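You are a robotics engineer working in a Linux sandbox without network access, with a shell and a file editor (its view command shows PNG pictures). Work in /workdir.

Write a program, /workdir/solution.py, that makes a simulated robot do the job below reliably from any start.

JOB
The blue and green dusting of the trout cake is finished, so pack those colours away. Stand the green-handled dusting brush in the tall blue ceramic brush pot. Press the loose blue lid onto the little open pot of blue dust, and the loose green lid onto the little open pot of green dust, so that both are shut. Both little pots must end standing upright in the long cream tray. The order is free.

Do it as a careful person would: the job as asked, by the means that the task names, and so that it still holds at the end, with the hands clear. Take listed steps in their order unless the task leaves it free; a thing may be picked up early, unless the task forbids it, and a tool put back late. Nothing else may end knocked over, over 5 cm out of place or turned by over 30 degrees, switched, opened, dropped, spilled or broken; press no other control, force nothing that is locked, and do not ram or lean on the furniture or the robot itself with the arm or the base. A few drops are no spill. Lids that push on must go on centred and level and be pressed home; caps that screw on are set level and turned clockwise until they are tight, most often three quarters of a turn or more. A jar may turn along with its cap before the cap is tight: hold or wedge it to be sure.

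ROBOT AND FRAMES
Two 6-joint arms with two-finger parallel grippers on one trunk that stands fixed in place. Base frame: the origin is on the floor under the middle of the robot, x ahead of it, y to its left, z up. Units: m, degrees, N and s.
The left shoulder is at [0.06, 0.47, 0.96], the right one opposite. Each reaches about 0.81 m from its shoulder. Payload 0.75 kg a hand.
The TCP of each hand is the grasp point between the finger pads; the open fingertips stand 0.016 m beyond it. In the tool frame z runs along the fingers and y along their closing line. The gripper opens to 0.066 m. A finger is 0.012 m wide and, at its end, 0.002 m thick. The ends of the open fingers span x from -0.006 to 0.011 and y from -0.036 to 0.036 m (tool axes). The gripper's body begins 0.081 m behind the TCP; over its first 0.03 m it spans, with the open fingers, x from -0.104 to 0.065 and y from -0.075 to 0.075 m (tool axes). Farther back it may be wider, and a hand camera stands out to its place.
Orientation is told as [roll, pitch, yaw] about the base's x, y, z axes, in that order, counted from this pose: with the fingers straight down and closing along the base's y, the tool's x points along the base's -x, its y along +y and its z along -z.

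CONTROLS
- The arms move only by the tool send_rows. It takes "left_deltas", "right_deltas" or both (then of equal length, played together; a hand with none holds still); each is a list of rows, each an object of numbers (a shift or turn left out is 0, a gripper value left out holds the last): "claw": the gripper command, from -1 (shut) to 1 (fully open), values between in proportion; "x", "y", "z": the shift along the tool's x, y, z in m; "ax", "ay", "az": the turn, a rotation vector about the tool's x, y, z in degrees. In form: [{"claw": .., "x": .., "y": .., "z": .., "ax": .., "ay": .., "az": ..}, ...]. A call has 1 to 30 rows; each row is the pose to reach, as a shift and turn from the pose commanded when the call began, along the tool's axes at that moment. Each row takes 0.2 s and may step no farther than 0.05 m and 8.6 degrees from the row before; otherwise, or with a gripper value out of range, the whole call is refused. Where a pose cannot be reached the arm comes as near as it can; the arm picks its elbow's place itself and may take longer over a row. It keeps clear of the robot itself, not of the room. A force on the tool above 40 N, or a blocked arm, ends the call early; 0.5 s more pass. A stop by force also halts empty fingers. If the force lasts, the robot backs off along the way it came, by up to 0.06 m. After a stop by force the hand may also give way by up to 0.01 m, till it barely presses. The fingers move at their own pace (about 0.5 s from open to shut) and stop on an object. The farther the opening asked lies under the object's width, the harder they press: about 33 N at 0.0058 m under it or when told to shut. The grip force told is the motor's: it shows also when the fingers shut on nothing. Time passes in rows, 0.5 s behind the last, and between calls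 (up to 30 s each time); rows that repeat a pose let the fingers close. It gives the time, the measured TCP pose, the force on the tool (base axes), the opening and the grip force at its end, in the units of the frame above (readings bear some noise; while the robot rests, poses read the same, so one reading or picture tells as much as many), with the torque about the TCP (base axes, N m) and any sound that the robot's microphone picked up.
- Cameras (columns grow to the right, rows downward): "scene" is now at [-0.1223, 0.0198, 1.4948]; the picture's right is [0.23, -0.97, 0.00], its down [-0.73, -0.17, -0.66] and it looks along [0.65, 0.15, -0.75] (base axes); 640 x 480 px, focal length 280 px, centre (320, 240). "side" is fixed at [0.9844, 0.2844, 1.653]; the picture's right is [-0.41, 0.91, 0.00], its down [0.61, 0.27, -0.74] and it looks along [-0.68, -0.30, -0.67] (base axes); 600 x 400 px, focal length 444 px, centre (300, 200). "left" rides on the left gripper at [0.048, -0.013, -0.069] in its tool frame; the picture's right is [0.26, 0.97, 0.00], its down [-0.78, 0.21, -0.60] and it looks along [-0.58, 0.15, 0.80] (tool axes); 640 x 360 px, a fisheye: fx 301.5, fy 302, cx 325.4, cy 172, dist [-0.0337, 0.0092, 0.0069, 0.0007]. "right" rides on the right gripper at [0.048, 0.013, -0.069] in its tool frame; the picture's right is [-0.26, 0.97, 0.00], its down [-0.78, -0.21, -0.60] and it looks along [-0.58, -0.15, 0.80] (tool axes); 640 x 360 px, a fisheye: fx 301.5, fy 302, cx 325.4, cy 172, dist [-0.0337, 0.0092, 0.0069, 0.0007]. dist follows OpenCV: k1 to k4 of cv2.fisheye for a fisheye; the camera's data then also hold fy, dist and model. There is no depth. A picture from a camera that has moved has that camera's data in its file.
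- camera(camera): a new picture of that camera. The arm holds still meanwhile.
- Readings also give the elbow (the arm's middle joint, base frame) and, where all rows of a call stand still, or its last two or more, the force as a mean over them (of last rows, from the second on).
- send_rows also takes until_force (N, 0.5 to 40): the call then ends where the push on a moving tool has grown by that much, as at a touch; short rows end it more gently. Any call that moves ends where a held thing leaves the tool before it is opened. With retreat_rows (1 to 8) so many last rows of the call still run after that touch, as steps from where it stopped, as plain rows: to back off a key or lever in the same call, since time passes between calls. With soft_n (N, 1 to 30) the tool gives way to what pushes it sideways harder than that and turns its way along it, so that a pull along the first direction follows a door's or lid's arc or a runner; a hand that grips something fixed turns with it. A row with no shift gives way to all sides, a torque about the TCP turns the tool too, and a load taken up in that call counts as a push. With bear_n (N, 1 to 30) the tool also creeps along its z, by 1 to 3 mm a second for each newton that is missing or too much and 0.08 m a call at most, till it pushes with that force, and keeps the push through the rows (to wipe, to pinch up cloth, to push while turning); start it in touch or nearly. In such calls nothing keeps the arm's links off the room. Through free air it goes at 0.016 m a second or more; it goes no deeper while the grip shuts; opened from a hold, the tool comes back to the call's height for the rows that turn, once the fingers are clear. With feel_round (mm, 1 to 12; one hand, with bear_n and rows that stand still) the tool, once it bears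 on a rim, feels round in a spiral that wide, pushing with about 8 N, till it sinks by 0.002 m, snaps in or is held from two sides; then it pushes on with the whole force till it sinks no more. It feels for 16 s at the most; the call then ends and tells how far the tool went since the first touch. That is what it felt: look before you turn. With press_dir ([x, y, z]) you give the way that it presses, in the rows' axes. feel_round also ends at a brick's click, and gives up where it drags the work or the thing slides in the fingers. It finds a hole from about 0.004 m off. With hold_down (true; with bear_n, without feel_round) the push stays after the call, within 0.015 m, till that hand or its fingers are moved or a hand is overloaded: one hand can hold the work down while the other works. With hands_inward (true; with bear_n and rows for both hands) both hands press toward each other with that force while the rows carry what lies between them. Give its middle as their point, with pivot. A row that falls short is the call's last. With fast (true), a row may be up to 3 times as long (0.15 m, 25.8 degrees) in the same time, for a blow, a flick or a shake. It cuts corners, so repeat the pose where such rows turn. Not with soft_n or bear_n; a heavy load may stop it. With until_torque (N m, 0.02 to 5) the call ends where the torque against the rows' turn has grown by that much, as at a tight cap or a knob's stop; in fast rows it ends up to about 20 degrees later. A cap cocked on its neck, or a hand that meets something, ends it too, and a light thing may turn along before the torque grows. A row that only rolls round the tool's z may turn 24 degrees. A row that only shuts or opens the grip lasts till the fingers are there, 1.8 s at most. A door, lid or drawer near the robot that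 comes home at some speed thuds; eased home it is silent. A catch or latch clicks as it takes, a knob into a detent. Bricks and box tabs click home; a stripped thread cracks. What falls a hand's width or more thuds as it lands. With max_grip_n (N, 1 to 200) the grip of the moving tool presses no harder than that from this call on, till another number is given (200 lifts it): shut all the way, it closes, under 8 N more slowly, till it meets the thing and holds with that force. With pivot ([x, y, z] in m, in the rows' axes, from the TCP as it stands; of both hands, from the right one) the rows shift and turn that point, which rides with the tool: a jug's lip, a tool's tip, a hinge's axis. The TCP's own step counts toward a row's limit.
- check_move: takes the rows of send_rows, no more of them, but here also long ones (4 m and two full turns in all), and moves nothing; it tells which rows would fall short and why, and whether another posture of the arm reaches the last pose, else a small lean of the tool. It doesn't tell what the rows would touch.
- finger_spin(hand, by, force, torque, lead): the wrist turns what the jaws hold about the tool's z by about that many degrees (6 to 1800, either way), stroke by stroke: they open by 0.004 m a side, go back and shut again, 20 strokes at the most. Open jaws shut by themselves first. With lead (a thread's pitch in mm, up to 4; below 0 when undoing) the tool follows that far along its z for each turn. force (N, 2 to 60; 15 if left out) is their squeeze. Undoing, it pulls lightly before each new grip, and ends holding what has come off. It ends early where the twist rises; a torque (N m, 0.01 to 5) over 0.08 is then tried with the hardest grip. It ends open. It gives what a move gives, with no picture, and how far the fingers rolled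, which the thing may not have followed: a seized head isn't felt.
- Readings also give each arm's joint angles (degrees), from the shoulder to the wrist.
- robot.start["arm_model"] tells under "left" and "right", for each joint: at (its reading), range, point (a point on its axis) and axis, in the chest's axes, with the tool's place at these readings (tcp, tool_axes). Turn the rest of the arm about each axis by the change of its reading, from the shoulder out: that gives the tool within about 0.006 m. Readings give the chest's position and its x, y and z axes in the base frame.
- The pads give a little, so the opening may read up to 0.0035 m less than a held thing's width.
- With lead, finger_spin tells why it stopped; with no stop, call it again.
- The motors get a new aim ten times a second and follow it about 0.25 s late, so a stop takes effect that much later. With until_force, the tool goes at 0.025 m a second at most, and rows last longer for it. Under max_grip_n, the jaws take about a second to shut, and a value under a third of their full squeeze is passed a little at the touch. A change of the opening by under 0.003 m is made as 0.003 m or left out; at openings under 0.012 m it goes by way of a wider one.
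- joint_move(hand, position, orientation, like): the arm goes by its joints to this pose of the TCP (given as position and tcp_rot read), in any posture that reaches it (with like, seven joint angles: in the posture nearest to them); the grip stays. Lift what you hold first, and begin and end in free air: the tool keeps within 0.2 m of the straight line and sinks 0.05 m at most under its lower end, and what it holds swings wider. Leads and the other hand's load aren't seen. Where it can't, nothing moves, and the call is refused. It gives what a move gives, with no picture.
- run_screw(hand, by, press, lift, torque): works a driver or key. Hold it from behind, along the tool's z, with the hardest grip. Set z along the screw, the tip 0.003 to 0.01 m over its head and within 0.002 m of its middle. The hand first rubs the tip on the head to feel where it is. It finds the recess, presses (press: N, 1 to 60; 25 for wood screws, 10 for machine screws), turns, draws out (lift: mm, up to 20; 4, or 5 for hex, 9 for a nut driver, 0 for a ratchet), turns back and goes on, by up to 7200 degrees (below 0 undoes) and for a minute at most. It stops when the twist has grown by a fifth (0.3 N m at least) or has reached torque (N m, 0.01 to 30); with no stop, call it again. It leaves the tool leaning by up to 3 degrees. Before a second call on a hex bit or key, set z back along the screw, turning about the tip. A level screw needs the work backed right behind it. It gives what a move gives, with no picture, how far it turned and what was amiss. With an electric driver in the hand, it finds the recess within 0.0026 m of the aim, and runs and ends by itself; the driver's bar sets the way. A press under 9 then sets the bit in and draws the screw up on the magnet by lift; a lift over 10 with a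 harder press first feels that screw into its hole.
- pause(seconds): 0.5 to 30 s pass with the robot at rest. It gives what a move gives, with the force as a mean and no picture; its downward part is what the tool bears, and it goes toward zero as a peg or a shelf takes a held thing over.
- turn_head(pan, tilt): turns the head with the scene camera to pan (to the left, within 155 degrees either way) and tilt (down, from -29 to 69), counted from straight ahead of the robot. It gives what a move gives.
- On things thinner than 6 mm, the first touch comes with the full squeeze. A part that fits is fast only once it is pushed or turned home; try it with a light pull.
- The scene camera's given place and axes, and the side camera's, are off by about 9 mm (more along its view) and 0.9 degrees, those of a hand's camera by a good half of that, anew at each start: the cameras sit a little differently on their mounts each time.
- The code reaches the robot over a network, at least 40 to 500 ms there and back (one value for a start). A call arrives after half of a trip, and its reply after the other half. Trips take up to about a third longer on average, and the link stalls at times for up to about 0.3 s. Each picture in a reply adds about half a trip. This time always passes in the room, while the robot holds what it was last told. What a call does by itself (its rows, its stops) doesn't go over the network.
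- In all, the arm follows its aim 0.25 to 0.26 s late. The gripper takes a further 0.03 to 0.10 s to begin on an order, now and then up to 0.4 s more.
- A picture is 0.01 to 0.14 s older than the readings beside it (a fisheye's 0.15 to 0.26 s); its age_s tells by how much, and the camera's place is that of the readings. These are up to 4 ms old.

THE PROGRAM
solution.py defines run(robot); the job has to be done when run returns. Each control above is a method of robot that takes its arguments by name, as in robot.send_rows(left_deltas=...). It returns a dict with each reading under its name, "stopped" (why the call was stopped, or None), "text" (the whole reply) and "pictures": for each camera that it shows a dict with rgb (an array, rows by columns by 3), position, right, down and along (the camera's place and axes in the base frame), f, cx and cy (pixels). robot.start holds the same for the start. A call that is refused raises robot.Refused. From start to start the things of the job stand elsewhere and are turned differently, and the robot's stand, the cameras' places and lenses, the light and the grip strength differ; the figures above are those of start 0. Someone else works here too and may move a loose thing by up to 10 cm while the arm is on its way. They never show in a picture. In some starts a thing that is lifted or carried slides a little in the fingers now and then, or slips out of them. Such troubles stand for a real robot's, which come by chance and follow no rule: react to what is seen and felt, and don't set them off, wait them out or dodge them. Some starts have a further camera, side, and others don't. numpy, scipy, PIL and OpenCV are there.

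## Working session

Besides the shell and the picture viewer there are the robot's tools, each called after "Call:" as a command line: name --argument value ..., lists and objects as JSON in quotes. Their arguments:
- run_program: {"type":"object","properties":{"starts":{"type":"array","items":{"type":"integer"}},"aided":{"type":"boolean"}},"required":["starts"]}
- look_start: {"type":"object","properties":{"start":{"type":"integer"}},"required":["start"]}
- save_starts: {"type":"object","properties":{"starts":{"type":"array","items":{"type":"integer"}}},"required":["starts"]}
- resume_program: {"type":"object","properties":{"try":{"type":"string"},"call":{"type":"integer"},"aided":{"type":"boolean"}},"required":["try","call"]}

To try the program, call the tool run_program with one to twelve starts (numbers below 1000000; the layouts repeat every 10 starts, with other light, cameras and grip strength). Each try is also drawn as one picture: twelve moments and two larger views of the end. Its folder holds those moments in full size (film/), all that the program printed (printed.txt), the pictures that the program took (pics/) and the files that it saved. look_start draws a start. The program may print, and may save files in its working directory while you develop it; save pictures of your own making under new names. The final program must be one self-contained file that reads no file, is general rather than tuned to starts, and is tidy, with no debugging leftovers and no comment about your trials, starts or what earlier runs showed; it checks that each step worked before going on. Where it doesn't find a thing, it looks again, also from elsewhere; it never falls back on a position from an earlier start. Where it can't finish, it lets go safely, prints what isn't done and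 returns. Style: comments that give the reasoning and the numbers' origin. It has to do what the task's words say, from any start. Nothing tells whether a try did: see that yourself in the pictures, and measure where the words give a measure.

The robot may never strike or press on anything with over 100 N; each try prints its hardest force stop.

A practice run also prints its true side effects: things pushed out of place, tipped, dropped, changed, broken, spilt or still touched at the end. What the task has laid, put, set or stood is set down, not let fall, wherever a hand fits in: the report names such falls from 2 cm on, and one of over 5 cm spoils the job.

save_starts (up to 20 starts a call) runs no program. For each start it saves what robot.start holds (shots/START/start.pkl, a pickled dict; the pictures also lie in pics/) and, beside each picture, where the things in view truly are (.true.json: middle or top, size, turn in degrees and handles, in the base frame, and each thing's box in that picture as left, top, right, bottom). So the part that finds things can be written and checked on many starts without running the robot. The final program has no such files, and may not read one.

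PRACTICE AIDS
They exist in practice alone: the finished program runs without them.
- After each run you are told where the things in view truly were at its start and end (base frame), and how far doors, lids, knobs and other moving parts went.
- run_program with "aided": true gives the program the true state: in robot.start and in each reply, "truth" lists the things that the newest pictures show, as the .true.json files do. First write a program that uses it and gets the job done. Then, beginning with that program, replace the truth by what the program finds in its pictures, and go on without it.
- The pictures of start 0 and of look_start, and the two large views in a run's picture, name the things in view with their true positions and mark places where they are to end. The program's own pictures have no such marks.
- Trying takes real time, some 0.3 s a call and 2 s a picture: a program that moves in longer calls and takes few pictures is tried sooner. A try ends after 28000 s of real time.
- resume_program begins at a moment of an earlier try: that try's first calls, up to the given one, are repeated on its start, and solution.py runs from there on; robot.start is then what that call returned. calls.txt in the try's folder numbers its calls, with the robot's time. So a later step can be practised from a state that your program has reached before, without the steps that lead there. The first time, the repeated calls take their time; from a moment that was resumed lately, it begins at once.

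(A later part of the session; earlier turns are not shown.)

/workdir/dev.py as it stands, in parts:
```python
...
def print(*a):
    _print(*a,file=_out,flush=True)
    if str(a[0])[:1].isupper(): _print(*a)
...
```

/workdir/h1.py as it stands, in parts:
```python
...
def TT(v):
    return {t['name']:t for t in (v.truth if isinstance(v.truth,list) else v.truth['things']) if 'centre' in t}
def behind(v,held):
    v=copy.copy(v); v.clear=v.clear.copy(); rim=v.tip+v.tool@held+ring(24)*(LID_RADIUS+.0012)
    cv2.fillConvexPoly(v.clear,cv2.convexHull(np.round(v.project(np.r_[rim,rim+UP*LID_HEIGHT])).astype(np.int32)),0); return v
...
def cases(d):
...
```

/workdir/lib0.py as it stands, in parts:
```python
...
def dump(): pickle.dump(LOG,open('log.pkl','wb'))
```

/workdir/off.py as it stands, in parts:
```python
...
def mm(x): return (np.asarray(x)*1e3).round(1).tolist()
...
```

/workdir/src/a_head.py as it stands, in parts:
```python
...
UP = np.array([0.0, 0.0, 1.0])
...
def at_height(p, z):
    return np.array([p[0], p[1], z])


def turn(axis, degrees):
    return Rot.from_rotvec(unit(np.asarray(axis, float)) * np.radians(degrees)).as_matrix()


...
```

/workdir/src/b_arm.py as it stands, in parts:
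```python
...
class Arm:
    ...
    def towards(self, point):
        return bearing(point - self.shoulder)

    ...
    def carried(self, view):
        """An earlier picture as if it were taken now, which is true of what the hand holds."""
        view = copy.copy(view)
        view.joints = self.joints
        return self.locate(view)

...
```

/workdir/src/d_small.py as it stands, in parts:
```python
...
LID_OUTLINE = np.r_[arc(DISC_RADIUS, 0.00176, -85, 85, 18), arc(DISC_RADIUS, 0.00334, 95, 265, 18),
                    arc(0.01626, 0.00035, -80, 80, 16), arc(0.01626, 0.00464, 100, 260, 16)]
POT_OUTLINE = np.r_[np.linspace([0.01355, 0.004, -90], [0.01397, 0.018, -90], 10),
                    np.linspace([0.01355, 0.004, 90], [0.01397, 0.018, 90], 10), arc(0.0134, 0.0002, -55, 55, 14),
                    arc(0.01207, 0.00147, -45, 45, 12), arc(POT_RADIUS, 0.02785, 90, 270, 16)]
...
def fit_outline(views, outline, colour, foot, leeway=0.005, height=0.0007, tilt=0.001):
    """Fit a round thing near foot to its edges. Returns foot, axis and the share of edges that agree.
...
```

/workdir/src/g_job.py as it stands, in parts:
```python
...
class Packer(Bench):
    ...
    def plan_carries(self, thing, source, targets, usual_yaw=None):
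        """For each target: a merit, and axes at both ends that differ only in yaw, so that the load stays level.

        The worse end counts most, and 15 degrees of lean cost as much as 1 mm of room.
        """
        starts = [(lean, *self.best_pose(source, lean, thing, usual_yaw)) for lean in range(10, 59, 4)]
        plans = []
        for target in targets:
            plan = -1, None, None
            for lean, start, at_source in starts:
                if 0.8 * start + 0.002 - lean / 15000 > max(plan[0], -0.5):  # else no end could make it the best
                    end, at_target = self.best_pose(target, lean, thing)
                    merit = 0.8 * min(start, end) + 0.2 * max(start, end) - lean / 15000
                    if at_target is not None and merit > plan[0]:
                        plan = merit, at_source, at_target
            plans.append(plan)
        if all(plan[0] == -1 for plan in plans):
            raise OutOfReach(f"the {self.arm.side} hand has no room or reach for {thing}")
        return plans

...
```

```bash
cd /workdir && sed -n 1,140p runs/026_start38/dev.txt | cut -c1-190
```

```text
head jar [390.0, -186.0, 900.0] 0.66
head blue [564.0, -66.0, 948.0] 0.79
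head green [534.0, 24.0, 948.0] 0.71
top 0.8899414463270815 right [ 0.   0.1  0.1  1.9 -2.3  0.3 -0.  -0.2] [-2.1 -0.9  0.7 -0.  -0.5  0.3]
board [613.0, 195.0, 937.9] 110.0 0.49
board [611.0, 192.0, 937.9] 110.0 0.41
jar [407.1, -171.6, 889.9] 0.98 view 6
tray [597.0, -99.0, 903.9] 158.0 0.55 view 6
  spot the blue open pot 0.2 [579.0, -45.0, 937.9] 0.83
  spot the green open pot 0.2 [549.0, 45.0, 937.9] 0.77
  spot the blue lid 0.2 [607.0, 3.0, 937.9] 0.79
  spot the green lid 0.2 [555.0, 65.0, 937.9] 0.66
== shut green 74.7
  spot the green open pot 0.03 [549.0, 45.0, 937.9] 0.81
  fit the green open pot [550.8, 45.6, 939.3] 0.68 view 21
  spot the green lid 0.03 [563.0, 69.0, 937.9] 0.44
  fit the green lid [555.0, 59.6, 939.6] 0.35 view 24
  spot the green lid 0.15 [505.0, 81.0, 937.9] 0.61
  spot the green lid 0.03 [503.0, 83.0, 937.9] 0.84
  fit the green lid [502.3, 82.1, 938.8] 0.75 view 30
take the green lid [0.1, 0.1, 0.0] 0.84 view 33
   touch [0.2, -0.5, 2.0] 3.0
down t 150.8 [-0.2, -0.6, 2.0] D [-0.0, -0.4, -0.4, 0.1, 0.1, -0.2] F [-2.0, -5.0, 4.0] w 0.041 0.1
grip t 152.3 [0.0, 0.0, 0.0] D [-0.0, -0.4, -0.3, 0.0, -0.0, 0.2] F [-8.0, -15.0, 2.0] w 0.0324 32.8
held [2.3, -0.1, -0.1] 0.63 view 34
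held [2.2, -0.1, -0.0] [-0.009  0.011  1.   ] 0.55 view 35
  spot the green open pot 0.03 [546.8, 47.6, 937.9] 0.78
  fit the green open pot [550.1, 45.6, 938.9] 0.71 view 35
over [-0.6, 0.6, -0.0] 0.74 view 37
seat t 168.1 [-0.5, -0.1, 1.0] D [0.2, -0.4, -0.6, -0.9, -0.1, 0.7] F [-13.0, -14.0, 0.0] w 0.0324 32.8
     TRUE lid-pot [0.0, 0.0, 15.0] 0 pot [0.548, 0.038, 0.952] 0 -0.2
push rise 25.5 t 170.3 [-0.8, -0.0, 0.7] D [-0.0, 0.2, -0.2, -0.1, 0.4, 0.1] F [-5.0, -5.0, 6.0] w 0.0324 32.8
     TRUE lid-pot [0.0, 0.0, 15.0] 0 pot [0.548, 0.038, 0.952] 0 -0.2
press 8 t 172.5 [-0.1, 0.3, -0.1] D [-0.0, 0.8, 0.2, -0.2, 0.8, 0.1] F [-8.0, -8.0, 8.0] w 0.0324 32.9
press 14 t 174.6 [-0.6, 0.3, -0.3] D [-0.0, 1.7, 0.6, -0.6, 1.4, 0.6] F [-2.0, -1.0, 15.0] w 0.0324 33.3
press 20 t 176.8 [-1.3, 1.0, -1.5] D [-0.1, 2.6, 1.1, 0.2, 1.7, -0.1] F [-4.0, -3.0, 19.0] w 0.0324 32.8 heard: snap
== stow green 183.1
board [612.3, 191.6, 937.9] 109.625 0.32
tray [598.6, -99.8, 903.9] 157.5 0.39 view 38
  known [598.6, -99.8, 903.9] 157.5 0.39
  spot the green shut pot 0.03 [554.1, 45.6, 937.9] 0.58
  fit the green shut pot [551.2, 45.0, 939.1] 0.73 view 41
plan [664.1, -114.0, 892.9] [6.7, 20.5] [50]
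take the green shut pot [-1.1, -0.0, 0.0] 0.7 view 44
down t 217.7 [0.1, -0.5, 23.6] D [0.2, -0.3, -0.3, -0.4, -0.0, 0.6] F [4.0, 4.0, 6.0] w 0.041 0.0
grip t 219.2 [0.0, 0.0, 0.0] D [0.1, -0.3, -0.2, -0.0, -0.1, 0.4] F [-7.0, -9.0, 2.0] w 0.0326 32.6
held [18.9, 0.2, 14.3] 0.49 view 45
   touch [-0.0, 0.2, 1.2] 3.0
set t 232.1 [0.1, 0.2, 1.2] D [0.0, -0.2, -0.4, -0.1, 0.1, 0.2] F [-7.0, -4.0, 4.0] w 0.0326 33.2
     TRUE lid-pot [0.0, 0.0, 14.0] 0 pot [0.661, -0.122, 0.908] 0 -0.2
  spot the green shut pot 0.03 [666.1, -114.0, 892.9] 0.6
  fit the green shut pot [665.5, -114.0, 894.3] 0.71 view 46
== shut blue 249.0
  spot the blue open pot 0.03 [579.0, -43.0, 937.9] 0.86
  fit the blue open pot [578.8, -44.0, 938.7] 0.85 view 49
  spot the blue lid 0.03 [605.0, 3.0, 937.9] 0.76
  fit the blue lid [604.7, 2.1, 938.3] 0.86 view 52
take the blue lid [-0.9, -0.0, 0.1] 0.71 view 55
   touch [1.7, -0.0, 1.0] 3.0
down t 285.0 [1.3, -1.3, 1.0] D [-0.0, -0.4, -0.5, 0.1, 0.1, -0.1] F [-1.0, -1.0, 5.0] w 0.0406 0.0
grip t 286.6 [0.0, 0.0, 0.0] D [-0.0, -0.4, -0.4, 0.1, 0.1, -0.3] F [-4.0, -3.0, 4.0] w 0.0323 32.3
held [0.7, 0.6, 0.9] 0.22 view 56
held [2.7, 0.4, -1.8] [-0.022 -0.007  1.   ] 0.69 view 57
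  spot the blue open pot 0.03 [574.8, -42.0, 937.9] 0.9
  fit the blue open pot [577.4, -43.4, 938.3] 0.89 view 57
over [-0.7, 0.4, -0.0] 0.8 view 59
seat t 303.7 [-0.4, -0.4, 4.0] D [0.1, -0.1, -0.8, -0.1, 0.3, 0.1] F [-15.0, -13.0, 0.0] w 0.0323 33.4
     TRUE lid-pot [2.2, -0.5, 17.0] 0 pot [0.574, -0.051, 0.952] 0 -0.5
push rise 28.8 t 305.9 [-0.4, -0.2, 4.0] D [-0.0, 0.2, -0.2, -0.1, 0.4, 0.1] F [3.0, 3.0, 9.0] w 0.0323 33.3
     TRUE lid-pot [2.2, -0.5, 17.0] 0 pot [0.574, -0.051, 0.952] 0 -0.5
held [4.2, 0.9, -3.9] [-0.028 -0.008  1.   ] 0.55 view 60
  spot the blue open pot 0.03 [575.4, -41.4, 937.9] 0.9
  fit the blue open pot [578.8, -43.1, 938.3] 0.7 view 60
over [-2.0, 1.2, -0.0] 0.67 view 62
seat t 320.5 [0.1, -0.1, 4.9] D [0.1, -0.1, -0.7, 0.2, 0.2, 0.0] F [-12.0, -12.0, 1.0] w 0.0322 32.8
     TRUE lid-pot [6.5, -1.5, 17.0] 2 pot [0.574, -0.051, 0.952] 0 -0.5
push rise 29.7 t 322.6 [0.0, 0.2, 4.8] D [0.0, 0.2, -0.2, -0.2, 0.3, 0.2] F [0.0, -0.0, 8.0] w 0.0322 33.4
     TRUE lid-pot [6.5, -1.5, 17.0] 2 pot [0.574, -0.051, 0.952] 0 -0.6
held [4.4, 0.6, -4.1] [-0.007 -0.016  1.   ] 0.55 view 63
  spot the blue open pot 0.03 [574.8, -41.1, 937.9] 0.89
  fit the blue open pot [578.1, -42.8, 938.3] 0.69 view 63
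over [-1.7, 0.8, -0.0] 0.63 view 65
seat t 337.3 [0.3, -0.4, 5.1] D [0.2, -0.1, -0.8, -0.1, 0.4, 0.0] F [-15.0, -14.0, -0.0] w 0.0322 33.0
     TRUE lid-pot [5.8, -0.9, 17.0] 2 pot [0.575, -0.051, 0.952] 1 -0.5
push rise 30.1 t 339.4 [0.7, -0.3, 5.2] D [-0.0, 0.1, 0.0, 0.2, 0.2, -0.0] F [-0.0, -1.0, 8.0] w 0.0322 32.8
     TRUE lid-pot [5.8, -0.9, 17.0] 2 pot [0.575, -0.051, 0.952] 0 -0.4
held [2.9, 0.2, -2.2] [ 0.005 -0.003  1.   ] 0.52 view 66
  spot the blue open pot 0.03 [574.1, -40.8, 937.9] 0.9
  fit the blue open pot [577.6, -43.1, 938.3] 0.88 view 66
over [-0.6, 0.8, -0.0] 0.77 view 68
seat t 353.9 [-1.1, -0.3, 4.0] D [0.2, -0.1, -0.9, -0.7, 0.4, 0.7] F [-16.0, -15.0, -1.0] w 0.0321 32.5
     TRUE lid-pot [0.8, -0.6, 15.0] 6 pot [0.575, -0.05, 0.953] 5 -0.6
push rise 28.6 t 356.0 [-0.8, -0.2, 3.9] D [-0.0, 0.1, -0.0, 0.2, 0.2, -0.1] F [-3.0, -4.0, 7.0] w 0.0321 33.1
     TRUE lid-pot [1.5, -1.3, 15.0] 6 pot [0.575, -0.05, 0.953] 5 -0.6
held [3.1, 0.8, -2.7] [0.02  0.011 1.   ] 0.47 view 69
  spot the blue open pot 0.03 [577.6, -39.1, 937.9] 0.92
  fit the blue open pot [580.5, -41.9, 938.3] 0.71 view 69
over [-0.3, 0.2, -0.0] 0.8 view 71
seat t 370.6 [-0.2, -1.9, 4.2] D [0.2, -0.1, -0.6, -0.7, 0.0, 0.5] F [-15.0, -14.0, -0.0] w 0.032 32.8
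     TRUE lid-pot [5.3, -3.0, 16.0] 8 pot [0.576, -0.05, 0.952] 1 -0.6
push rise 28.7 t 372.8 [0.1, -1.9, 4.1] D [-0.0, 0.2, -0.2, -0.1, 0.5, -0.2] F [-5.0, -3.0, 6.0] w 0.032 32.7
     TRUE lid-pot [6.1, -3.7, 16.0] 8 pot [0.576, -0.05, 0.952] 0 -0.6
held [1.4, -0.6, -0.3] [0.032 0.019 0.999] 0.5 view 72
  spot the blue open pot 0.03 [578.5, -39.9, 937.9] 0.92
  fit the blue open pot [580.9, -42.3, 938.3] 0.74 view 72
over [-1.2, 0.8, 0.0] 0.73 view 74
seat t 387.5 [2.0, -0.6, 4.1] D [0.2, -0.3, -0.6, -0.8, 0.1, 1.0] F [-17.0, -14.0, -0.0] w 0.032 33.6
     TRUE lid-pot [4.4, -1.0, 16.0] 8 pot [0.577, -0.05, 0.952] 0 -0.5
push rise 28.5 t 389.6 [2.1, -0.7, 3.8] D [-0.0, 0.2, -0.2, -0.1, 0.4, 0.0] F [1.0, 1.0, 9.0] w 0.032 33.3
     TRUE lid-pot [3.7, -1.8, 16.0] 8 pot [0.577, -0.049, 0.952] 0 -0.5
held [0.4, -0.2, 1.3] [0.014 0.014 1.   ] 0.42 view 75
  spot the blue open pot 0.03 [576.9, -40.3, 937.9] 0.92
  fit the blue open pot [580.9, -41.0, 938.3] 0.61 view 75
over [-1.2, 0.4, 0.0] 0.84 view 77
seat t 404.4 [-0.2, 0.7, 5.0] D [0.1, -0.0, 0.0, -0.4, 0.2, 0.2] F [-7.0, -8.0, 4.0] w 0.032 33.0
     TRUE lid-pot [1.4, 0.1, 17.0] 14 pot [0.576, -0.049, 0.952] 1 -0.6
push rise 29.7 t 406.5 [-0.2, 0.8, 4.9] D [-0.0, 0.2, -0.2, -0.3, 0.4, 0.2] F [-7.0, -4.0, 6.0] w 0.032 33.4
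     TRUE lid-pot [1.4, 0.1, 17.0] 14 pot [0.576, -0.049, 0.952] 1 -0.6
Trouble: the blue lid would not go on.
== shut blue 425.3
  spot the blue open pot 0.03 [580.9, -41.0, 937.9] 0.87
  fit the blue open pot [581.0, -41.7, 938.8] 0.86 view 78
  spot the blue lid 0.03 [608.7, 2.1, 937.9] 0.77
  fit the blue lid [608.2, 1.0, 938.7] 0.94 view 81
take the blue lid [-1.1, -0.9, 0.0] 0.72 view 84
   touch [1.4, -0.3, 1.1] 3.0
down t 459.6 [0.9, -1.4, 1.1] D [-0.0, -0.4, -0.2, 0.3, -0.2, -0.5] F [-23.0, -15.0, -0.0] w 0.041 0.1
grip t 461.1 [0.0, 0.0, 0.0] D [-0.0, -0.4, -0.3, 0.5, -0.0, -0.5] F [-7.0, -6.0, 3.0] w 0.0322 32.6
held [5.5, 3.6, -5.7] 0.22 view 85
held [2.6, 0.5, -1.5] [-0.007  0.011  1.   ] 0.57 view 86
  spot the blue open pot 0.03 [579.0, -39.7, 937.9] 0.91
  fit the blue open pot [582.8, -40.8, 938.7] 0.61 view 86
over [-1.4, 0.7, -0.0] 0.73 view 88
seat t 477.0 [-0.8, -0.6, 3.3] D [0.1, -0.1, -0.7, 0.1, 0.0, 0.1] F [-11.0, -11.0, 3.0] w 0.0321 33.2
     TRUE lid-pot [4.5, -2.4, 17.0] 4 pot [0.578, -0.049, 0.952] 1 -0.1
push rise 28.2 t 479.2 [-0.8, -0.3, 3.3] D [-0.0, 0.1, 0.0, 0.1, 0.0, -0.0] F [1.0, 0.0, 8.0] w 0.0321 32.8
     TRUE lid-pot [5.1, -1.6, 17.0] 4 pot [0.578, -0.049, 0.952] 0 -0.2
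held [1.4, -0.3, 0.1] [0.023 0.039 0.999] 0.56 view 89
  spot the blue open pot 0.03 [578.8, -40.8, 937.9] 0.91
  fit the blue open pot [581.8, -41.5, 938.6] 0.71 view 89
```

```bash
cd /workdir && cat h3.py; echo ------; cat p1.py; grep -h -A1 '^tray' runs/026_start*/dev.txt | grep -v '^--' | grep 'tray\|known' | cut -c1-70 | paste - - | head -50
```

```text
from h1 import *
def recal(d,V):
    a=V[3].arm; f=d+'/cal2.pkl'
    if not os.path.exists(f):
        calibrate_mount(a,V[3:6]+V[8:21:2])
        for v in V[6:21]: mask_fingers(a,v)
        top=calibrate_joints(a,V[6:21]); pickle.dump((a.mount,a.offsets,top),open(f,'wb'))
    a.mount,a.offsets,top=pickle.load(open(f,'rb')); return top
E=[]
if __name__=='__main__':
 for d in sys.argv[1:]:
    for V,col,lid,n,pot,k in cases(d):
        if k+2>=len(V) or V[k].opening>.04: continue
        n=max(i for i in range(3,k) if V[i].opening>.04)
        g=V[n+1]; h=V[k+2]; a=h.arm; R=turn(UP,a.towards(pot)); T=TT(h)
        if col+' pot lid' not in T or col+' dust pot' not in T: print('no truth'); continue
        true=(np.array(T[col+' pot lid']['centre'])-T[col+' dust pot']['centre']+UP*.0117)@R
        l,_,_=fit_outline(V[n-3:n],LID_OUTLINE,col,lid,.003,.002)
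        f,_,_=fit_outline([g],LID_OUTLINE,col,l,height=.0002); prior=(f-g.tip)@g.tool
        s=V[k+1]; a.joints=s.joints; vs=[a.carried(v) for v in V[k:k+2]]
        p,_,ps=fit_outline([behind(v,prior) for v in V[k:k+2]],POT_OUTLINE,col,pot,.007,.002)
        p3,_,_=fit_outline([behind(v,prior) for v in V[k:k+2]],POT_OUTLINE,col,at_height(pot,l[2]),.007,.0002)
        p2,_,ps2=fit_outline([behind(h,prior)],POT_OUTLINE,col,p,.003,.0002)
        e=lambda q,p=p:mm((h.tip+h.tool@q-p)@R-true)
        f1,ax,sh=fit_outline(vs,LID_OUTLINE,col,s.tip+s.tool@prior,.004,.0003,.05)
        f2,ax2,sh2=fit_outline(vs,LID_OUTLINE,col,s.tip+s.tool@prior,.004,.002,.05)
        f1,f2=[(x-s.tip)@s.tool for x in(f1,f2)]
        E.append([e(prior),e(f1),e(f2),e(prior,p3),e(f1,p3)]); print(d[-2:],col[0],round(np.degrees(np.arccos(-s.tool[2,2]))),np.array(E[-1])[:,0],E[-1][1][1],'dz',mm(l[2]-p[2]),'over',mm((p2-p)@R)[:2],round(ps,2),round(ps2,2))
 print(np.mean(E,0).T,np.std(E,0).T)
------
from off import *
import builtins
_p=builtins.print
def layout(s):
    T=truth(s); g=lambda n:np.array(T[n].get('centre',T[n].get('top'))); o=at_height(g('blue dust pot'),0); R=turn(UP,bearing(g('green dust pot')-o)-113.3)
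    return dict(o=o,yaw=bearing(R[:,0]),tray=(at_height(g('pot tray_top'),0)-o)@R,tyaw=T['pot tray_top']['yaw']-bearing(R[:,0]),jar=(at_height(g('brush pot'),0)-o)@R,brush=(at_height(g('dusting brush'),0)-o)@R,byaw=T['dusting brush']['yaw']-bearing(R[:,0]),top=g('blue dust pot')[2]-.0625)
ST=start(0); ARMS=[Arm(Fake(ST),s,ST) for s in('left','right')]
def make(L,arm):
    R=turn(UP,L['yaw']); W=lambda p,z:at_height(L['o']+R@np.r_[p[:2],0],L['top']+z)
    p=Packer.__new__(Packer); p.arm=arm; p.top=L['top']; p.brush_up=False; p.load=np.zeros((0,3))
    p.jar=Block(W(L['jar'],JAR_HEIGHT),radius=JAR_RADIUS); p.board=Block(W([.011,.237],.048),114+L['yaw'],BOARD_SIZE); p.tray=Block(W(L['tray'],.014),L['tyaw']+L['yaw'],TRAY_SIZE)
    p.lids={'green':Small('green','lid',W([-.088,.119],.048)),'blue':Small('blue','lid',W([.022,.048],.048))}
    p.pots={'green':Small('green','open pot',W([-.037,.086],.048)),'blue':Small('blue','open pot',W([0,0],.048))}
    for t in [*p.lids.values(),*p.pots.values()]: t.seen=True
    p.bristles=L['byaw']+L['yaw']+90; p.grip=W(L['brush'],0)+heading(p.bristles)*.0225
    return p
def job(p):
    out=[]
    lean=lambda a:int(round(np.degrees(np.arccos(-a[2,2]))))
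    for c in('green','blue'):
        lid,pot=p.lids[c],p.pots[c]
        try:
            a,b=p.plan_lid(lid,pot); out.append(('L',lean(a),int(wrapped(bearing(a[:,1])-p.board.yaw)),mm(p.clearance([(lid.foot+UP*.01,a)],AJAR,[lid])[0])))
        except Trouble: out.append('FAIL lid '+c)
        lid.seen=False; pot.become('shut pot')
        try:
            pl,a,b=p.plan_stow(pot); pot.foot=pl; pl=pl+UP*POT_GRIP
            out.append(('S',lean(a),mm(p.clearance([(pl,b)],AJAR,[pot])[0]),int(1e3*apart(pl,p.arm.shoulder)),int(1e3*(min(-p.tray.beside(pl)-.004,p.board.beside(pl)-.002)-LID_RADIUS))))
        except Trouble: out.append('FAIL stow '+c)
    try: out.append(p.plan_brush(p.grip,p.bristles)[0])
    except Trouble: out.append('FAIL brush')
    return out
def pick(L): return min(ARMS,key=lambda a:apart(L['o']+turn(UP,L['yaw'])@[-.018,.043,0],a.shoulder))
def draw(p):
    im=np.full((400,400,3),255,np.uint8); c=p.tray.top; f=lambda P:(200-(np.array(P)-c)[...,1::-1]*800)
    poly(im,f(corners(p.board)),(0,0,0)); poly(im,f(corners(p.tray)),(200,150,0)); poly(im,f(p.jar.top+ring(20)*.035),(0,0,255)); poly(im,f([c,p.arm.shoulder]),(255,0,0))
    for k,t in p.pots.items(): poly(im,f(t.foot+ring(20)*.017),(0,160,0) if k=='green' else (0,0,255))
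    return im
LS={s:layout(s) for s in (0,1,2,3,4,5,15,6,7,8,48,9)}; LS[38]=dict(LS[8],o=np.array([.577,-.051,0]),top=.89); LS[37]=dict(LS[7],top=.91)
def quiet(f,*a):
    builtins.print=lambda *a:None
    try: return f(*a)
    finally: builtins.print=_p
if __name__=='__main__':
    ims=[]
    for s,L in LS.items():
        p=make(L,pick(L)); t=time.time(); o=quiet(job,p); print(s,*o,round(time.time()-t)); ims.append(draw(p))
        if len(sys.argv)>1: print('    ',round(L['yaw']),mm(L['tray'])[:2],round(L['tyaw']%180),mm(L['jar'])[:2],mm(L['brush'])[:2],round(L['byaw']))
    mont(ims,5,'pics/m.png')
tray [618.0, 186.0, 913.6] 111.0 0.35 view 6	tray [619.5, 185.8, 913.6] 110.5 0.48 view 32
  known [619.5, 185.8, 913.6] 110.5 0.48	tray [620.6, 185.4, 913.6] 109.5 0.41 view 54
  known [620.6, 185.4, 913.6] 109.5 0.41	tray [620.6, 185.5, 913.6] 109.5 0.31 view 79
  known [620.6, 185.5, 913.6] 109.5 0.31	tray [549.0, -621.0, 920.2] 111.5 0.46 view 6
tray [549.4, -621.1, 920.2] 111.5 0.62 view 32	  known [549.4, -621.1, 920.2] 111.5 0.62
tray [549.8, -621.2, 920.2] 111.0 0.54 view 54	  known [549.8, -621.2, 920.2] 111.0 0.54
tray [549.8, -621.4, 920.2] 111.5 0.44 view 82	  known [549.8, -621.4, 920.2] 111.5 0.44
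tray [573.0, 114.0, 918.2] 107.0 0.5 view 6	tray [572.3, 112.2, 918.2] 107.5 0.46 view 40
  known [572.3, 112.2, 918.2] 107.5 0.46	tray [572.1, 114.3, 918.2] 107.5 0.52 view 62
  known [572.1, 114.3, 918.2] 107.5 0.52	tray [571.8, 112.3, 918.2] 108.0 0.35 view 87
  known [571.8, 112.3, 918.2] 108.0 0.35	tray [675.0, 189.0, 924.7] 13.0 0.49 view 6
tray [657.2, 185.8, 924.7] 12.5 0.45 view 32	  known [675.2, 188.8, 924.7] 13.0 0.38
tray [657.4, 185.9, 924.7] 13.0 0.38 view 54	  known [675.4, 188.9, 924.7] 13.0 0.32
tray [696.9, 246.1, 924.7] 102.0 0.31 view 79	  known [675.9, 189.1, 924.7] 13.0 0.25
tray [692.6, 243.3, 924.7] 104.5 0.29 view 85	  known [692.6, 243.3, 924.7] 104.5 0.29
tray [693.7, 244.5, 924.7] 103.5 0.29 view 103	  known [693.7, 244.5, 924.7] 103.5 0.29
tray [696.5, 245.5, 924.7] 102.5 0.29 view 121	  known [696.5, 245.5, 924.7] 102.5 0.29
tray [692.8, 243.0, 924.7] 104.5 0.3 view 139	  known [692.8, 243.0, 924.7] 104.5 0.3
tray [697.0, 245.0, 924.7] 103.0 0.3 view 157	  known [697.0, 245.0, 924.7] 103.0 0.3
tray [672.0, 189.0, 924.7] 13.5 0.29 view 163	tray [693.9, 244.4, 924.7] 102.5 0.3 view 181
  known [675.9, 187.4, 924.7] 13.0 0.26	tray [597.0, -99.0, 903.9] 158.0 0.55 view 6
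tray [598.6, -99.8, 903.9] 157.5 0.39 view 38	  known [598.6, -99.8, 903.9] 157.5 0.39
tray [598.6, -97.5, 903.9] 156.5 0.28 view 92	  known [598.6, -97.5, 903.9] 156.5 0.28
tray [599.7, -96.6, 903.9] 155.5 0.19 view 125	  known [599.7, -96.6, 903.9] 155.5 0.19
tray [504.0, 141.0, 911.7] 94.0 0.48 view 6	tray [502.4, 143.0, 911.7] 94.0 0.55 view 32
  known [502.4, 143.0, 911.7] 94.0 0.55	tray [501.6, 142.5, 911.7] 94.5 0.45 view 54
  known [501.6, 142.5, 911.7] 94.5 0.45	tray [501.8, 142.0, 911.7] 94.5 0.41 view 79
  known [501.8, 142.0, 911.7] 94.5 0.41	tray [624.0, 96.0, 906.8] 157.5 0.49 view 6
tray [609.1, 101.4, 906.8] 158.5 0.41 view 32	  known [624.1, 95.4, 906.8] 158.0 0.41
tray [607.6, 100.5, 906.8] 159.0 0.42 view 40	  known [625.6, 97.5, 906.8] 156.5 0.4
tray [605.7, 99.1, 906.8] 160.0 0.33 view 74	  known [623.7, 96.1, 906.8] 157.5 0.31
tray [607.2, 98.3, 906.8] 160.0 0.3 view 99	  known [625.2, 95.3, 906.8] 158.0 0.25
tray [605.7, 97.7, 906.8] 161.0 0.31 view 117	  known [623.7, 94.7, 906.8] 158.0 0.28
tray [608.2, 100.7, 906.8] 158.5 0.3 view 135	  known [623.2, 94.7, 906.8] 158.0 0.29
tray [606.8, 97.3, 906.8] 160.5 0.31 view 153	  known [624.8, 94.3, 906.8] 158.0 0.28
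tray [621.0, 96.0, 906.4] 157.5 0.39 view 159	tray [607.7, 97.3, 906.4] 161.0 0.29 view 177
  known [622.7, 94.3, 906.4] 158.5 0.25	tray [618.0, 108.0, 909.7] 147.0 0.51 view 6
tray [619.1, 108.9, 909.7] 146.5 0.62 view 32	  known [619.1, 108.9, 909.7] 146.5 0.62
tray [621.3, 108.5, 909.7] 145.5 0.48 view 57	  known [621.3, 108.5, 909.7] 145.5 0.48
tray [619.9, 108.1, 909.7] 146.5 0.42 view 82	  known [619.9, 108.1, 909.7] 146.5 0.42
```

```bash
cd /workdir && cat h1.py; ls runs | tail -40; time python3 h3.py runs/021_start3* runs/026_start* 2>&1 | tail -70
```

```text
from off import *
def TT(v):
    return {t['name']:t for t in (v.truth if isinstance(v.truth,list) else v.truth['things']) if 'centre' in t}
def behind(v,held):
    v=copy.copy(v); v.clear=v.clear.copy(); rim=v.tip+v.tool@held+ring(24)*(LID_RADIUS+.0012)
    cv2.fillConvexPoly(v.clear,cv2.convexHull(np.round(v.project(np.r_[rim,rim+UP*LID_HEIGHT])).astype(np.int32)),0); return v
import re
def cases(d):
    V=load(d); txt=open(d+'/dev.txt').read()
    for part in re.split(r'== ',txt):
        if not part.startswith('shut'): continue
        col=part.split()[1]; m=re.findall(r'fit the \w+ lid (\[.*?\]) [\d.]+ view (\d+)',part); t=re.search(r'take .* view (\d+)',part)
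        if not t: continue
        lid=np.array(eval(m[-1][0]))/1e3; n=int(t.group(1))
        for p,k in re.findall(r'fit the \w+ open pot (\[.*?\]) [\d.]+ view (\d+)',part[t.end():]):
            yield V,col,lid,n,np.array(eval(p))/1e3,int(k)
if __name__=='__main__':
  ims=[]
  for d in sys.argv[1:]:
    for V,col,lid,n,pot,k in cases(d):
        g=V[n+1]; h=V[k+2]; a=h.arm; R=turn(UP,a.towards(pot)); T=TT(h)
        if col+' pot lid' not in T or col+' dust pot' not in T: print('no truth'); continue
        true=(np.array(T[col+' pot lid']['centre'])-T[col+' dust pot']['centre'])@R
        prior=(lid-g.tip)@g.tool*[1,0,1]
        a.joints=h.joints; f,ax,sh=fit_outline([a.carried(v) for v in V[k:k+2]],LID_OUTLINE,h.tip+h.tool@prior,.004,.0005,.05)
        f2,ax2,sh2=fit_outline([a.carried(v) for v in V[k:k+2]],LID_OUTLINE,h.tip+h.tool@prior,.004,.0001,.05)
        e=lambda f:mm(((f-pot)@R-true)[:2])
        print(d[-4:],col,'lean',round(np.degrees(np.arccos(-h.tool[2,2]))),'prior',mm(prior),'err prior',e(h.tip+h.tool@prior),'fit',e(f),'fit2',e(f2),mm((f-h.tip)@h.tool))
        for v in (V[k],h): ims.append(crop(v,v.tip+v.tool@prior,75,2.5,[(outline_points(v,LID_OUTLINE,v.tip+v.tool@prior),(255,0,0))]))
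  mont(ims[:16],4,'pics/m.png')
015_start14
015_start15
015_start3
015_start6
015_start7
015_start8
015_start9
016_start0
017_start0
018_start0
019_start20
019_start21
019_start22
019_start23
020_start22
020_start24
020_start25
020_start26
020_start27
020_start28
020_start29
021_start30
021_start31
021_start32
021_start33
021_start34
021_start35
021_start36
021_start37
021_start38
021_start39
023_start31
026_start31
026_start32
026_start33
026_start37
026_start38
026_start40
026_start48
026_start55
30 g 16 [-0.8 -1.  -1.4 -0.6 -0.8] 0.1 dz 0.6 over [-0.3, 0.2] 1.0 1.0
30 b 39 [-1.6 -1.8 -1.9 -1.4 -1.6] -0.4 dz 0.6 over [-1.1, -0.1] 0.92 0.87
31 g 10 [-0.1 -0.5 -0.7  0.  -0.4] -0.9 dz 0.3 over [-0.0, 0.0] 0.94 0.98
31 b 22 [1.2 0.8 0.4 1.1 0.7] 0.1 dz -0.2 over [0.1, 0.1] 0.97 1.0
32 g 10 [-0.8 -1.1 -1.5 -1.1 -1.4] -0.1 dz -0.7 over [0.2, -0.3] 1.0 0.96
32 b 10 [-0.9 -0.9 -1.  -0.9 -0.9] 0.8 dz -0.0 over [-0.3, 0.0] 0.99 1.0
33 g 22 [ 0.6  0.1 -0.1  0.5 -0. ] 0.2 dz -0.3 over [0.1, 0.3] 0.98 1.0
33 b 43 [-1.1 -0.9 -1.7 -1.1 -0.9] -0.3 dz 0.0 over [-0.1, -0.3] 0.93 0.89
34 g 10 [-0.8 -0.9 -2.  -0.8 -1. ] -0.2 dz -0.1 over [-0.2, 0.1] 0.98 0.98
34 g 10 [-0.1 -0.3 -1.4 -0.3 -0.5] 0.5 dz -0.5 over [0.1, -0.0] 0.94 0.98
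34 b 13 [ 0.3  0.2 -0.1  0.5  0.4] -0.3 dz 0.6 over [-0.2, -0.3] 0.99 1.0
35 g 10 [ 0.8  0.7 -0.2  0.6  0.5] 0.7 dz -0.5 over [-0.0, -0.0] 0.94 1.0
35 b 43 [-0.1 -0.4 -1.4 -0.1 -0.4] -0.2 dz -0.1 over [-0.6, -0.2] 0.88 0.86
36 g 10 [-0.3 -0.6 -0.9 -0.2 -0.6] 0.4 dz 0.0 over [-0.2, 0.2] 0.95 1.0
36 b 40 [-1.  -1.3 -2.4 -1.2 -1.5] 0.3 dz -0.7 over [-1.8, -0.1] 0.79 0.88
36 b 40 [ 0.  -0.2 -1.  -0.3 -0.5] -0.1 dz -0.7 over [-1.2, -0.3] 0.96 0.87
37 g 25 [-0.5 -0.8 -1.2 -0.6 -0.9] 0.1 dz -0.2 over [0.0, -0.1] 0.94 1.0
37 b 43 [-3.2 -3.  -3.5 -3.1 -2.9] -0.4 dz 0.2 over [-0.1, -0.1] 0.95 0.94
39 g 10 [-0.3 -0.5 -1.1 -0.6 -0.8] -0.4 dz -0.9 over [-0.1, -0.4] 0.97 1.0
39 b 40 [-0.7 -1.  -1.  -0.6 -0.9] 0.2 dz 0.1 over [0.1, 0.1] 0.98 0.97
39 b 40 [-2.  -2.9 -2.5 -2.  -2.9] -0.1 dz -0.1 over [-1.0, -0.3] 0.9 0.86
39 b 40 [-1.5 -2.4 -0.8 -1.5 -2.4] -0.5 dz 0.1 over [-0.9, -0.2] 0.84 0.88
39 b 40 [-0.8 -1.8 -0.7 -0.7 -1.8] -0.1 dz 0.1 over [-0.1, -0.2] 0.95 0.97
31 g 10 [-0.6 -0.9 -1.1 -0.5 -0.8] -0.7 dz 0.4 over [-0.2, -0.1] 0.96 0.98
31 b 26 [-0.8 -0.9 -0.5 -0.4 -0.6] 0.0 dz 0.7 over [-0.2, 0.1] 0.98 1.0
32 g 10 [ 0.5  0.3 -0.   0.3  0.2] 0.6 dz -0.5 over [0.0, -0.2] 0.99 0.96
32 b 10 [-0.4 -0.4 -0.6 -0.5 -0.4] -0.2 dz -0.0 over [-0.4, 0.0] 0.99 1.0
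33 g 22 [ 0.8 -0.  -1.4  0.4 -0.4] -0.4 dz -0.7 over [0.1, 0.2] 0.99 1.0
33 b 45 [-0.9 -0.4 -1.3 -0.9 -0.4] -0.4 dz -0.0 over [-0.7, -0.2] 0.87 0.89
37 g 22 [ 0.  -0.  -0.4  0.1 -0. ] -0.6 dz 0.1 over [0.0, -0.5] 0.99 1.0
37 b 38 [-0.7 -0.5 -0.9 -0.5 -0.2] 0.4 dz 0.5 over [0.5, -0.1] 0.94 0.92
38 g 58 [-3.7 -3.3 -4.  -2.6 -2.3] 1.8 dz 0.5 over [-2.0, 1.5] 0.58 0.77
38 b 55 [-0.7 -3.1 -3.  -0.7 -3.1] 0.7 dz -0.1 over [-0.6, 0.4] 0.89 0.73
38 b 54 [-0.3 -5.5 -1.3 -1.  -6.1] 1.3 dz -0.8 over [-0.8, 0.5] 0.68 0.47
38 b 54 [-0.8 -5.8 -0.1 -0.8 -5.7] 1.0 dz 0.1 over [-1.7, 0.8] 0.72 0.6
38 b 54 [-1.4 -4.2 -0.2 -1.6 -4.4] 0.1 dz -0.0 over [-0.4, 0.7] 0.65 0.8
38 b 54 [-3.3 -5.4 -6.2 -2.8 -5. ] 1.3 dz 0.5 over [1.2, -0.1] 0.8 0.71
38 b 54 [-2.  -1.   0.3 -2.8 -1.8] -0.6 dz -0.3 over [-0.7, 0.5] 0.7 0.8
38 b 54 [-3.3 -2.7 -3.6 -2.3 -1.7] 1.5 dz 0.5 over [-2.0, 0.8] 0.69 0.84
38 b 54 [-7.3 -4.3 -3.1 -7.7 -4.7] 0.9 dz 0.4 over [-1.3, 0.4] 0.7 0.7
38 b 54 [-7.3 -3.8 -6.2 -6.9 -3.3] 0.9 dz 0.9 over [0.3, 0.2] 0.84 0.68
40 g 14 [-1.  -1.3 -1.7 -0.7 -1. ] -0.1 dz 0.7 over [-0.2, 0.2] 1.0 0.98
40 b 30 [-0.5 -0.6 -0.4 -0.4 -0.5] 1.0 dz 0.2 over [0.1, 0.2] 0.98 0.98
48 g 14 [-0.6 -0.8 -1.5 -0.6 -0.8] -0.3 dz 0.1 over [-0.4, -0.1] 0.95 0.98
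48 b 33 [-0.6 -0.5 -0.3 -0.4 -0.3] -0.2 dz 0.4 over [2.8, -0.6] 0.99 0.76
55 g 10 [-0.2 -0.5 -1.1 -0.3 -0.5] -0.1 dz -0.1 over [0.2, 0.1] 0.94 0.98
55 b 34 [-1.8 -2.1 -2.1 -1.5 -1.7] 0.3 dz 0.5 over [-0.4, 0.3] 0.93 0.88
55 b 34 [-1.  -1.3 -1.4 -0.6 -0.9] 0.7 dz 0.6 over [-0.1, 0.3] 0.99 0.96
[[-1.075  -1.4479 -1.4625 -1.0437 -1.4146]
 [ 0.0958  0.1729  0.1333  0.0896  0.1708]
 [ 0.1708  0.2083  0.375   0.125   0.1646]] [[1.655  1.6027 1.401  1.5827 1.5792]
 [0.9334 0.6116 0.6411 0.9243 0.5568]
 [0.7176 0.6925 0.628  0.6572 0.6408]]
real	0m24.265s
user	0m22.564s
sys	0m1.939s
```

```bash
cd /workdir && cat > h6.py <<'EOF'
from h1 import *
E=[]
for d in sys.argv[1:]:
    last=None
    for V,col,lid,n,pot,k in cases(d):
        if k+2>=len(V) or V[k].opening>.04: continue
        n=max(i for i in range(3,k) if V[i].opening>.04)
        if n==last: continue
        last=n
        g=V[n+1]; h=V[k+2]; a=h.arm; R=turn(UP,a.towards(pot)); T=TT(h)
        if col+' pot lid' not in T or col+' dust pot' not in T: print('no truth'); continue
        true=(np.array(T[col+' pot lid']['centre'])-T[col+' dust pot']['centre']+UP*.0117)@R
        l,_,_=fit_outline(V[n-3:n],LID_OUTLINE,col,lid,.003,.002)
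        t,_,ts=fit_outline([V[n]],LID_OUTLINE,col,l,height=.0002)
        f,_,fs=fit_outline([g],LID_OUTLINE,col,l,height=.0002)
        H=[(x-g.tip)@g.tool for x in(l,t,f)]
        s=V[k+1]; a.joints=s.joints; vs=[a.carried(v) for v in V[k:k+2]]
        f1,ax,sh=fit_outline(vs,LID_OUTLINE,col,s.tip+s.tool@(H[1]*[1,0,1]),.002,.0002,.02)
        H.append((f1-s.tip)@s.tool); H=[H[0]*[1,0,1],H[1]*[1,0,1],H[2],H[3]]
        B=[behind(v,H[1]) for v in V[k:k+3]]
        p,_,ps=fit_outline(B[:2],POT_OUTLINE,col,at_height(pot,l[2]),.007,.0002)
        p2,_,ps2=fit_outline(B[2:],POT_OUTLINE,col,p,.002,.0002)
        p3,_,ps3=fit_outline(B,POT_OUTLINE,col,p,.002,.0002)
        e=lambda q,p=p:mm((h.tip+h.tool@q-p)@R-true)
        lean=np.degrees(np.arccos(-s.tool[2,2]))
        E.append([e(q) for q in H]+[e(H[1],p2),e(H[1],p3),e(H[3],p3)]+[[lean]*3]); print(d[-2:],col[0],round(lean),np.array(E[-1])[:-1,0],np.array(E[-1])[[1,2,3,6],1],np.round([ts,fs,sh,ps,ps2],2))
E=np.array(E); pickle.dump(E,open('h6.pkl','wb'))
for m in (E[:,-1,0]<28,E[:,-1,0]>=28): print(m.sum(),'\n',np.mean(E[m],0).T[:2].round(2),'\n',np.std(E[m],0).T[:2].round(2))
EOF
time python3 h6.py runs/021_start3* runs/026_start* 2>&1 | tail -70
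```

```text
30 g 16 [-2.1 -2.  -0.6 -0.8 -1.7 -1.9 -0.7] [0.3 0.3 0.2 0. ] [0.74 0.69 0.87 0.98 1.  ]
30 b 39 [-1.4 -1.5 -1.4 -1.6 -0.6 -1.4 -1.5] [-0.1 -0.4 -0.2 -0.3] [0.88 0.7  0.97 0.79 0.93]
31 g 10 [-0.3  0.   0.  -0.4  0.1  0.  -0.4] [-0.5 -0.7 -0.8 -0.9] [0.85 0.59 0.7  0.95 0.98]
31 b 22 [0.3 0.8 1.1 0.7 0.7 0.7 0.7] [0.1 0.1 0.  0. ] [0.91 0.84 0.93 0.99 1.  ]
32 g 10 [-2.8 -2.6 -1.1 -1.3 -2.7 -2.6 -1.3] [-0.1 -0.1 -0.1 -0. ] [0.94 0.69 0.71 0.99 0.98]
32 b 10 [-5.4 -4.9 -0.9 -1.6 -4.6 -4.7 -1.4] [0.6 0.8 0.8 0.8] [0.87 0.72 0.75 0.99 1.  ]
33 g 22 [-2.6 -2.3  0.5 -0.1 -2.4 -2.3 -0.2] [0.4 0.1 0.2 0. ] [0.72 0.75 0.86 0.98 1.  ]
33 b 43 [-0.6 -0.5 -1.1 -0.9 -0.4 -0.5 -0.9] [-0.2 -0.3 -0.3 -0.2] [0.94 0.71 0.98 0.93 0.91]
34 g 10 [-2.6 -2.3 -0.8 -1.  -2.1 -2.2 -0.9] [-0.1 -0.1 -0.2 -0.2] [0.84 0.55 0.73 0.98 1.  ]
34 b 13 [-2.4 -2.2  0.5  0.4 -2.  -2.2  0.4] [-0.2 -0.3 -0.4 -0.3] [0.9  0.73 0.94 0.98 1.  ]
35 g 10 [-2.  -1.8  0.6  0.5 -1.8 -1.7  0.5] [0.6 0.6 0.6 0.7] [0.78 0.56 0.76 0.95 1.  ]
35 b 43 [-1.2 -0.4 -0.1 -0.3  0.2 -0.3 -0.2] [-0.3 -0.1 -0.3 -0.2] [0.82 0.73 0.97 0.87 0.86]
36 g 10 [-1.6 -1.4 -0.2 -0.3 -1.2 -1.3 -0.2] [0.6 0.6 0.5 0.4] [0.81 0.63 0.72 0.93 1.  ]
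36 b 40 [-2.8 -2.  -1.2 -1.5 -0.5 -1.9 -1.4] [0.3 0.1 0.3 0.3] [0.9  0.73 0.94 0.96 0.94]
37 g 25 [-3.1 -2.4 -0.6 -0.8 -2.4 -2.4 -0.8] [0.2 0.1 0.  0.1] [0.66 0.87 0.92 0.95 1.  ]
37 b 43 [-1.4 -1.7 -3.1 -3.  -1.6 -1.7 -2.9] [-0.1 -0.4 -0.4 -0.4] [0.94 0.73 0.91 0.94 0.94]
39 g 10 [-2.7 -1.7 -0.6 -0.8 -1.7 -1.6 -0.6] [-0.5 -0.5 -0.6 -0.2] [0.88 0.65 0.68 0.97 1.  ]
39 b 40 [-1.7 -1.3 -0.6 -1.  -1.4 -1.3 -0.9] [0.3 0.2 0.1 0.1] [0.96 0.83 0.89 0.98 0.97]
31 g 10 [-1.6 -1.4 -0.5 -0.7 -1.1 -1.3 -0.6] [-0.3 -0.3 -0.6 -0.6] [0.82 0.51 0.7  0.96 0.98]
31 b 26 [-0.8 -0.6 -0.4 -0.7 -0.4 -0.6 -0.7] [0.3 0.2 0.  0. ] [0.96 0.76 0.98 0.97 0.98]
32 g 10 [-0.9 -0.5  0.3  0.2 -0.5 -0.5  0.2] [0.7 0.5 0.7 0.8] [0.97 0.68 0.72 0.99 0.98]
32 b 10 [-1.  -0.5 -0.5 -0.4 -0.1 -0.5 -0.3] [-0.2 -0.2 -0.2 -0.2] [0.96 0.79 0.79 0.97 1.  ]
33 g 22 [-4.  -3.3  0.4 -0.5 -3.4 -3.3 -0.5] [-0.4 -0.4 -0.4 -0.4] [0.71 0.75 0.85 0.97 1.  ]
33 b 45 [-0.7 -0.7 -0.9 -0.7  0.1 -0.5 -0.5] [-0.2 -0.6 -0.3 -0.2] [0.9  0.52 0.94 0.89 0.89]
37 g 22 [-2.1 -1.8  0.1  0.  -1.8 -1.8 -0. ] [-0.3 -0.5 -0.6 -0.4] [0.68 0.84 0.94 0.99 1.  ]
37 b 38 [ 0.2  0.5 -0.5 -0.3  0.1  0.2 -0.5] [0.6 0.3 0.4 0.5] [0.93 0.71 0.95 0.96 0.9 ]
38 g 58 [-1.2 -1.2 -2.6 -2.6 -0.2 -0.9 -2.3] [1.4 1.3 1.5 0.9] [0.84 0.65 0.58 0.63 0.77]
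38 b 55 [-0.7 -1.2 -0.7 -4.  -0.5 -1.  -3.8] [ 0.3 -0.9  0.7  0.5] [0.72 0.19 0.66 0.9  0.77]
38 b 54 [-2.6 -4.  -7.7 -5.2 -2.7 -3.8 -5. ] [1.1 4.  1.4 1.1] [0.72 0.17 0.6  0.67 0.73]
40 g 14 [-2.4 -2.  -0.7 -1.  -1.7 -1.9 -0.9] [ 0.3  0.3  0.  -0.1] [0.79 0.56 0.79 0.94 1.  ]
40 b 30 [-0.2  0.  -0.4 -0.5 -0.  -0.  -0.6] [1.2 1.1 1.  0.9] [0.91 0.81 0.98 0.98 0.98]
48 g 14 [-2.4 -2.2 -0.6 -0.8 -1.8 -2.  -0.6] [ 0.1 -0.3 -0.2 -0.2] [0.75 0.6  0.81 0.97 0.98]
48 b 33 [-0.2  0.1 -0.4 -0.3 -2.6  0.  -0.4] [-0.1 -0.2 -0.2 -0. ] [0.87 0.82 0.9  0.98 0.76]
55 g 10 [-2.8 -2.5 -0.3 -0.4 -2.6 -2.6 -0.6] [ 0.1 -0.  -0.1 -0.1] [0.82 0.69 0.78 0.93 1.  ]
55 b 34 [-1.7 -1.1 -1.5 -1.8 -0.9 -1.  -1.7] [0.4 0.2 0.2 0.1] [0.91 0.79 0.96 0.87 0.94]
21 
 [[-2.16 -1.79 -0.2  -0.47 -1.68 -1.75 -0.42 14.51]
 [ 0.08  0.08  0.01 -0.06  0.1   0.07 -0.04 14.51]] 
 [[1.22 1.18 0.57 0.58 1.19 1.15 0.54 5.82]
 [0.37 0.37 0.4  0.43 0.37 0.36 0.42 5.82]]
14 
 [[-1.16 -1.07 -1.59 -1.69 -0.79 -1.01 -1.61 42.62]
 [ 0.33  0.33  0.31  0.28  0.3   0.28  0.22 42.62]] 
 [[0.84 1.07 1.88 1.45 0.92 0.99 1.37 8.03]
 [0.54 0.54 1.18 0.62 0.34 0.4  0.47 8.03]]
real	0m16.767s
user	0m15.537s
sys	0m1.343s
```

```bash
cd /workdir && python3 p1.py; sed -i 's#lean / 15000#lean / 5000#g' src/g_job.py; echo; python3 p1.py;  sed -i 's#lean / 5000#lean / 15000#g' src/g_job.py
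```

```text
0 ('L', 10, 0, 9.8) ('S', 10, 24.3, 574, 24) ('L', 30, -35, 3.6) ('S', 30, 15.5, 538, 19) (1, 30) 6
1 ('L', 10, 0, 9.8) ('S', 34, 13.3, 665, 12) ('L', 30, -39, 5.2) ('S', 38, 12.0, 676, 12) (1, 30) 8
2 ('L', 10, 0, 9.8) ('S', 10, 14.5, 518, 24) ('L', 10, -42, 5.2) ('S', 10, 17.0, 568, 18) (1, 30) 6
3 ('L', 18, 0, 9.7) ('S', 34, 12.8, 667, 12) ('L', 42, -37, 5.6) ('S', 34, 9.2, 627, 10) (1, 30) 7
4 ('L', 10, 0, 9.8) ('S', 10, 24.3, 526, 35) ('L', 14, -45, 4.6) ('S', 10, 13.9, 571, 18) (1, 30) 9
5 ('L', 10, 0, 9.8) ('S', 30, 24.0, 650, 36) ('L', 18, -46, 4.8) ('S', 18, 10.0, 600, 18) (1, 30) 11
15 ('L', 10, 0, 9.8) ('S', 34, 10.6, 672, 18) ('L', 22, -35, 3.5) ('S', 54, 11.3, 738, 14) (1, 30) 12
6 ('L', 18, 0, 9.7) ('S', 18, 14.0, 572, 18) ('L', 46, -40, 5.7) ('S', 30, 11.7, 622, 18) (1, 30) 8
7 ('L', 22, 0, 9.6) ('S', 38, 10.1, 627, 8) ('L', 42, -37, 6.1) ('S', 38, 2.5, 675, 6) (1, 30) 6
8 ('L', 30, 0, 9.5) ('S', 30, 10.1, 642, 18) ('L', 34, 15, 9.1) ('S', 22, 13.9, 591, 18) (-1, 30) 5
48 ('L', 10, 0, 9.8) ('S', 38, 2.5, 687, 6) ('L', 38, -34, 3.7) ('S', 46, -0.4, 717, 30) (1, 30) 8
9 ('L', 10, 0, 9.8) ('S', 22, 13.0, 620, 24) ('L', 26, -38, 4.5) ('S', 22, 10.5, 616, 14) (1, 30) 8
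38 ('L', 54, 0, 9.2) ('S', 46, 15.7, 692, 20) ('L', 54, 41, 6.0) ('S', 38, 12.7, 643, 18) (-1, 10) 3
37 ('L', 22, 0, 9.6) ('S', 38, 10.1, 627, 8) ('L', 42, -37, 6.1) ('S', 38, 1.9, 671, 6) (1, 30) 6

0 ('L', 10, 0, 9.8) ('S', 10, 24.3, 574, 24) ('L', 30, -35, 3.6) ('S', 30, 10.5, 541, 21) (1, 30) 5
1 ('L', 10, 0, 9.8) ('S', 34, 11.3, 669, 24) ('L', 22, -49, 3.8) ('S', 34, 9.6, 652, 6) (1, 30) 7
2 ('L', 10, 0, 9.8) ('S', 10, 14.5, 518, 24) ('L', 10, -42, 5.2) ('S', 10, 17.0, 568, 18) (1, 30) 4
3 ('L', 18, 0, 9.7) ('S', 30, 10.7, 652, 12) ('L', 34, -37, 4.7) ('S', 34, 11.8, 607, 7) (1, 30) 6
4 ('L', 10, 0, 9.8) ('S', 10, 24.3, 526, 35) ('L', 10, -45, 3.0) ('S', 10, 13.9, 571, 18) (1, 30) 6
5 ('L', 10, 0, 9.8) ('S', 14, 9.9, 587, 10) ('L', 10, -36, 5.2) ('S', 26, 16.2, 632, 36) (1, 30) 10
15 ('L', 10, 0, 9.8) ('S', 42, 11.9, 702, 36) ('L', 22, -35, 3.5) ('S', 34, 8.9, 660, 12) (1, 30) 12
6 ('L', 18, 0, 9.7) ('S', 18, 18.0, 586, 18) ('L', 34, -40, 6.4) ('S', 30, 12.2, 630, 12) (1, 30) 8
7 ('L', 22, 0, 9.6) ('S', 34, 4.6, 648, 6) ('L', 34, -37, 5.1) ('S', 34, 6.8, 610, 2) (1, 30) 7
8 ('L', 30, 0, 9.5) ('S', 30, 13.6, 638, 20) ('L', 34, 15, 9.1) ('S', 22, 10.3, 587, 18) (-1, 30) 5
48 ('L', 10, 0, 9.8) ('S', 46, 2.3, 713, 18) ('L', 26, -34, 2.9) ('S', 38, 2.5, 675, 6) (1, 30) 9
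9 ('L', 10, 0, 9.8) ('S', 14, 10.1, 583, 12) ('L', 22, -48, 4.6) ('S', 22, 10.7, 618, 20) (1, 30) 7
38 ('L', 54, 0, 9.2) ('S', 46, 11.0, 651, 24) ('L', 54, 41, 6.0) ('S', 42, 11.0, 697, 18) (-1, 10) 4
37 ('L', 22, 0, 9.6) ('S', 34, 4.6, 648, 6) ('L', 34, -37, 5.1) ('S', 34, 6.8, 610, 2) (1, 30) 6
```

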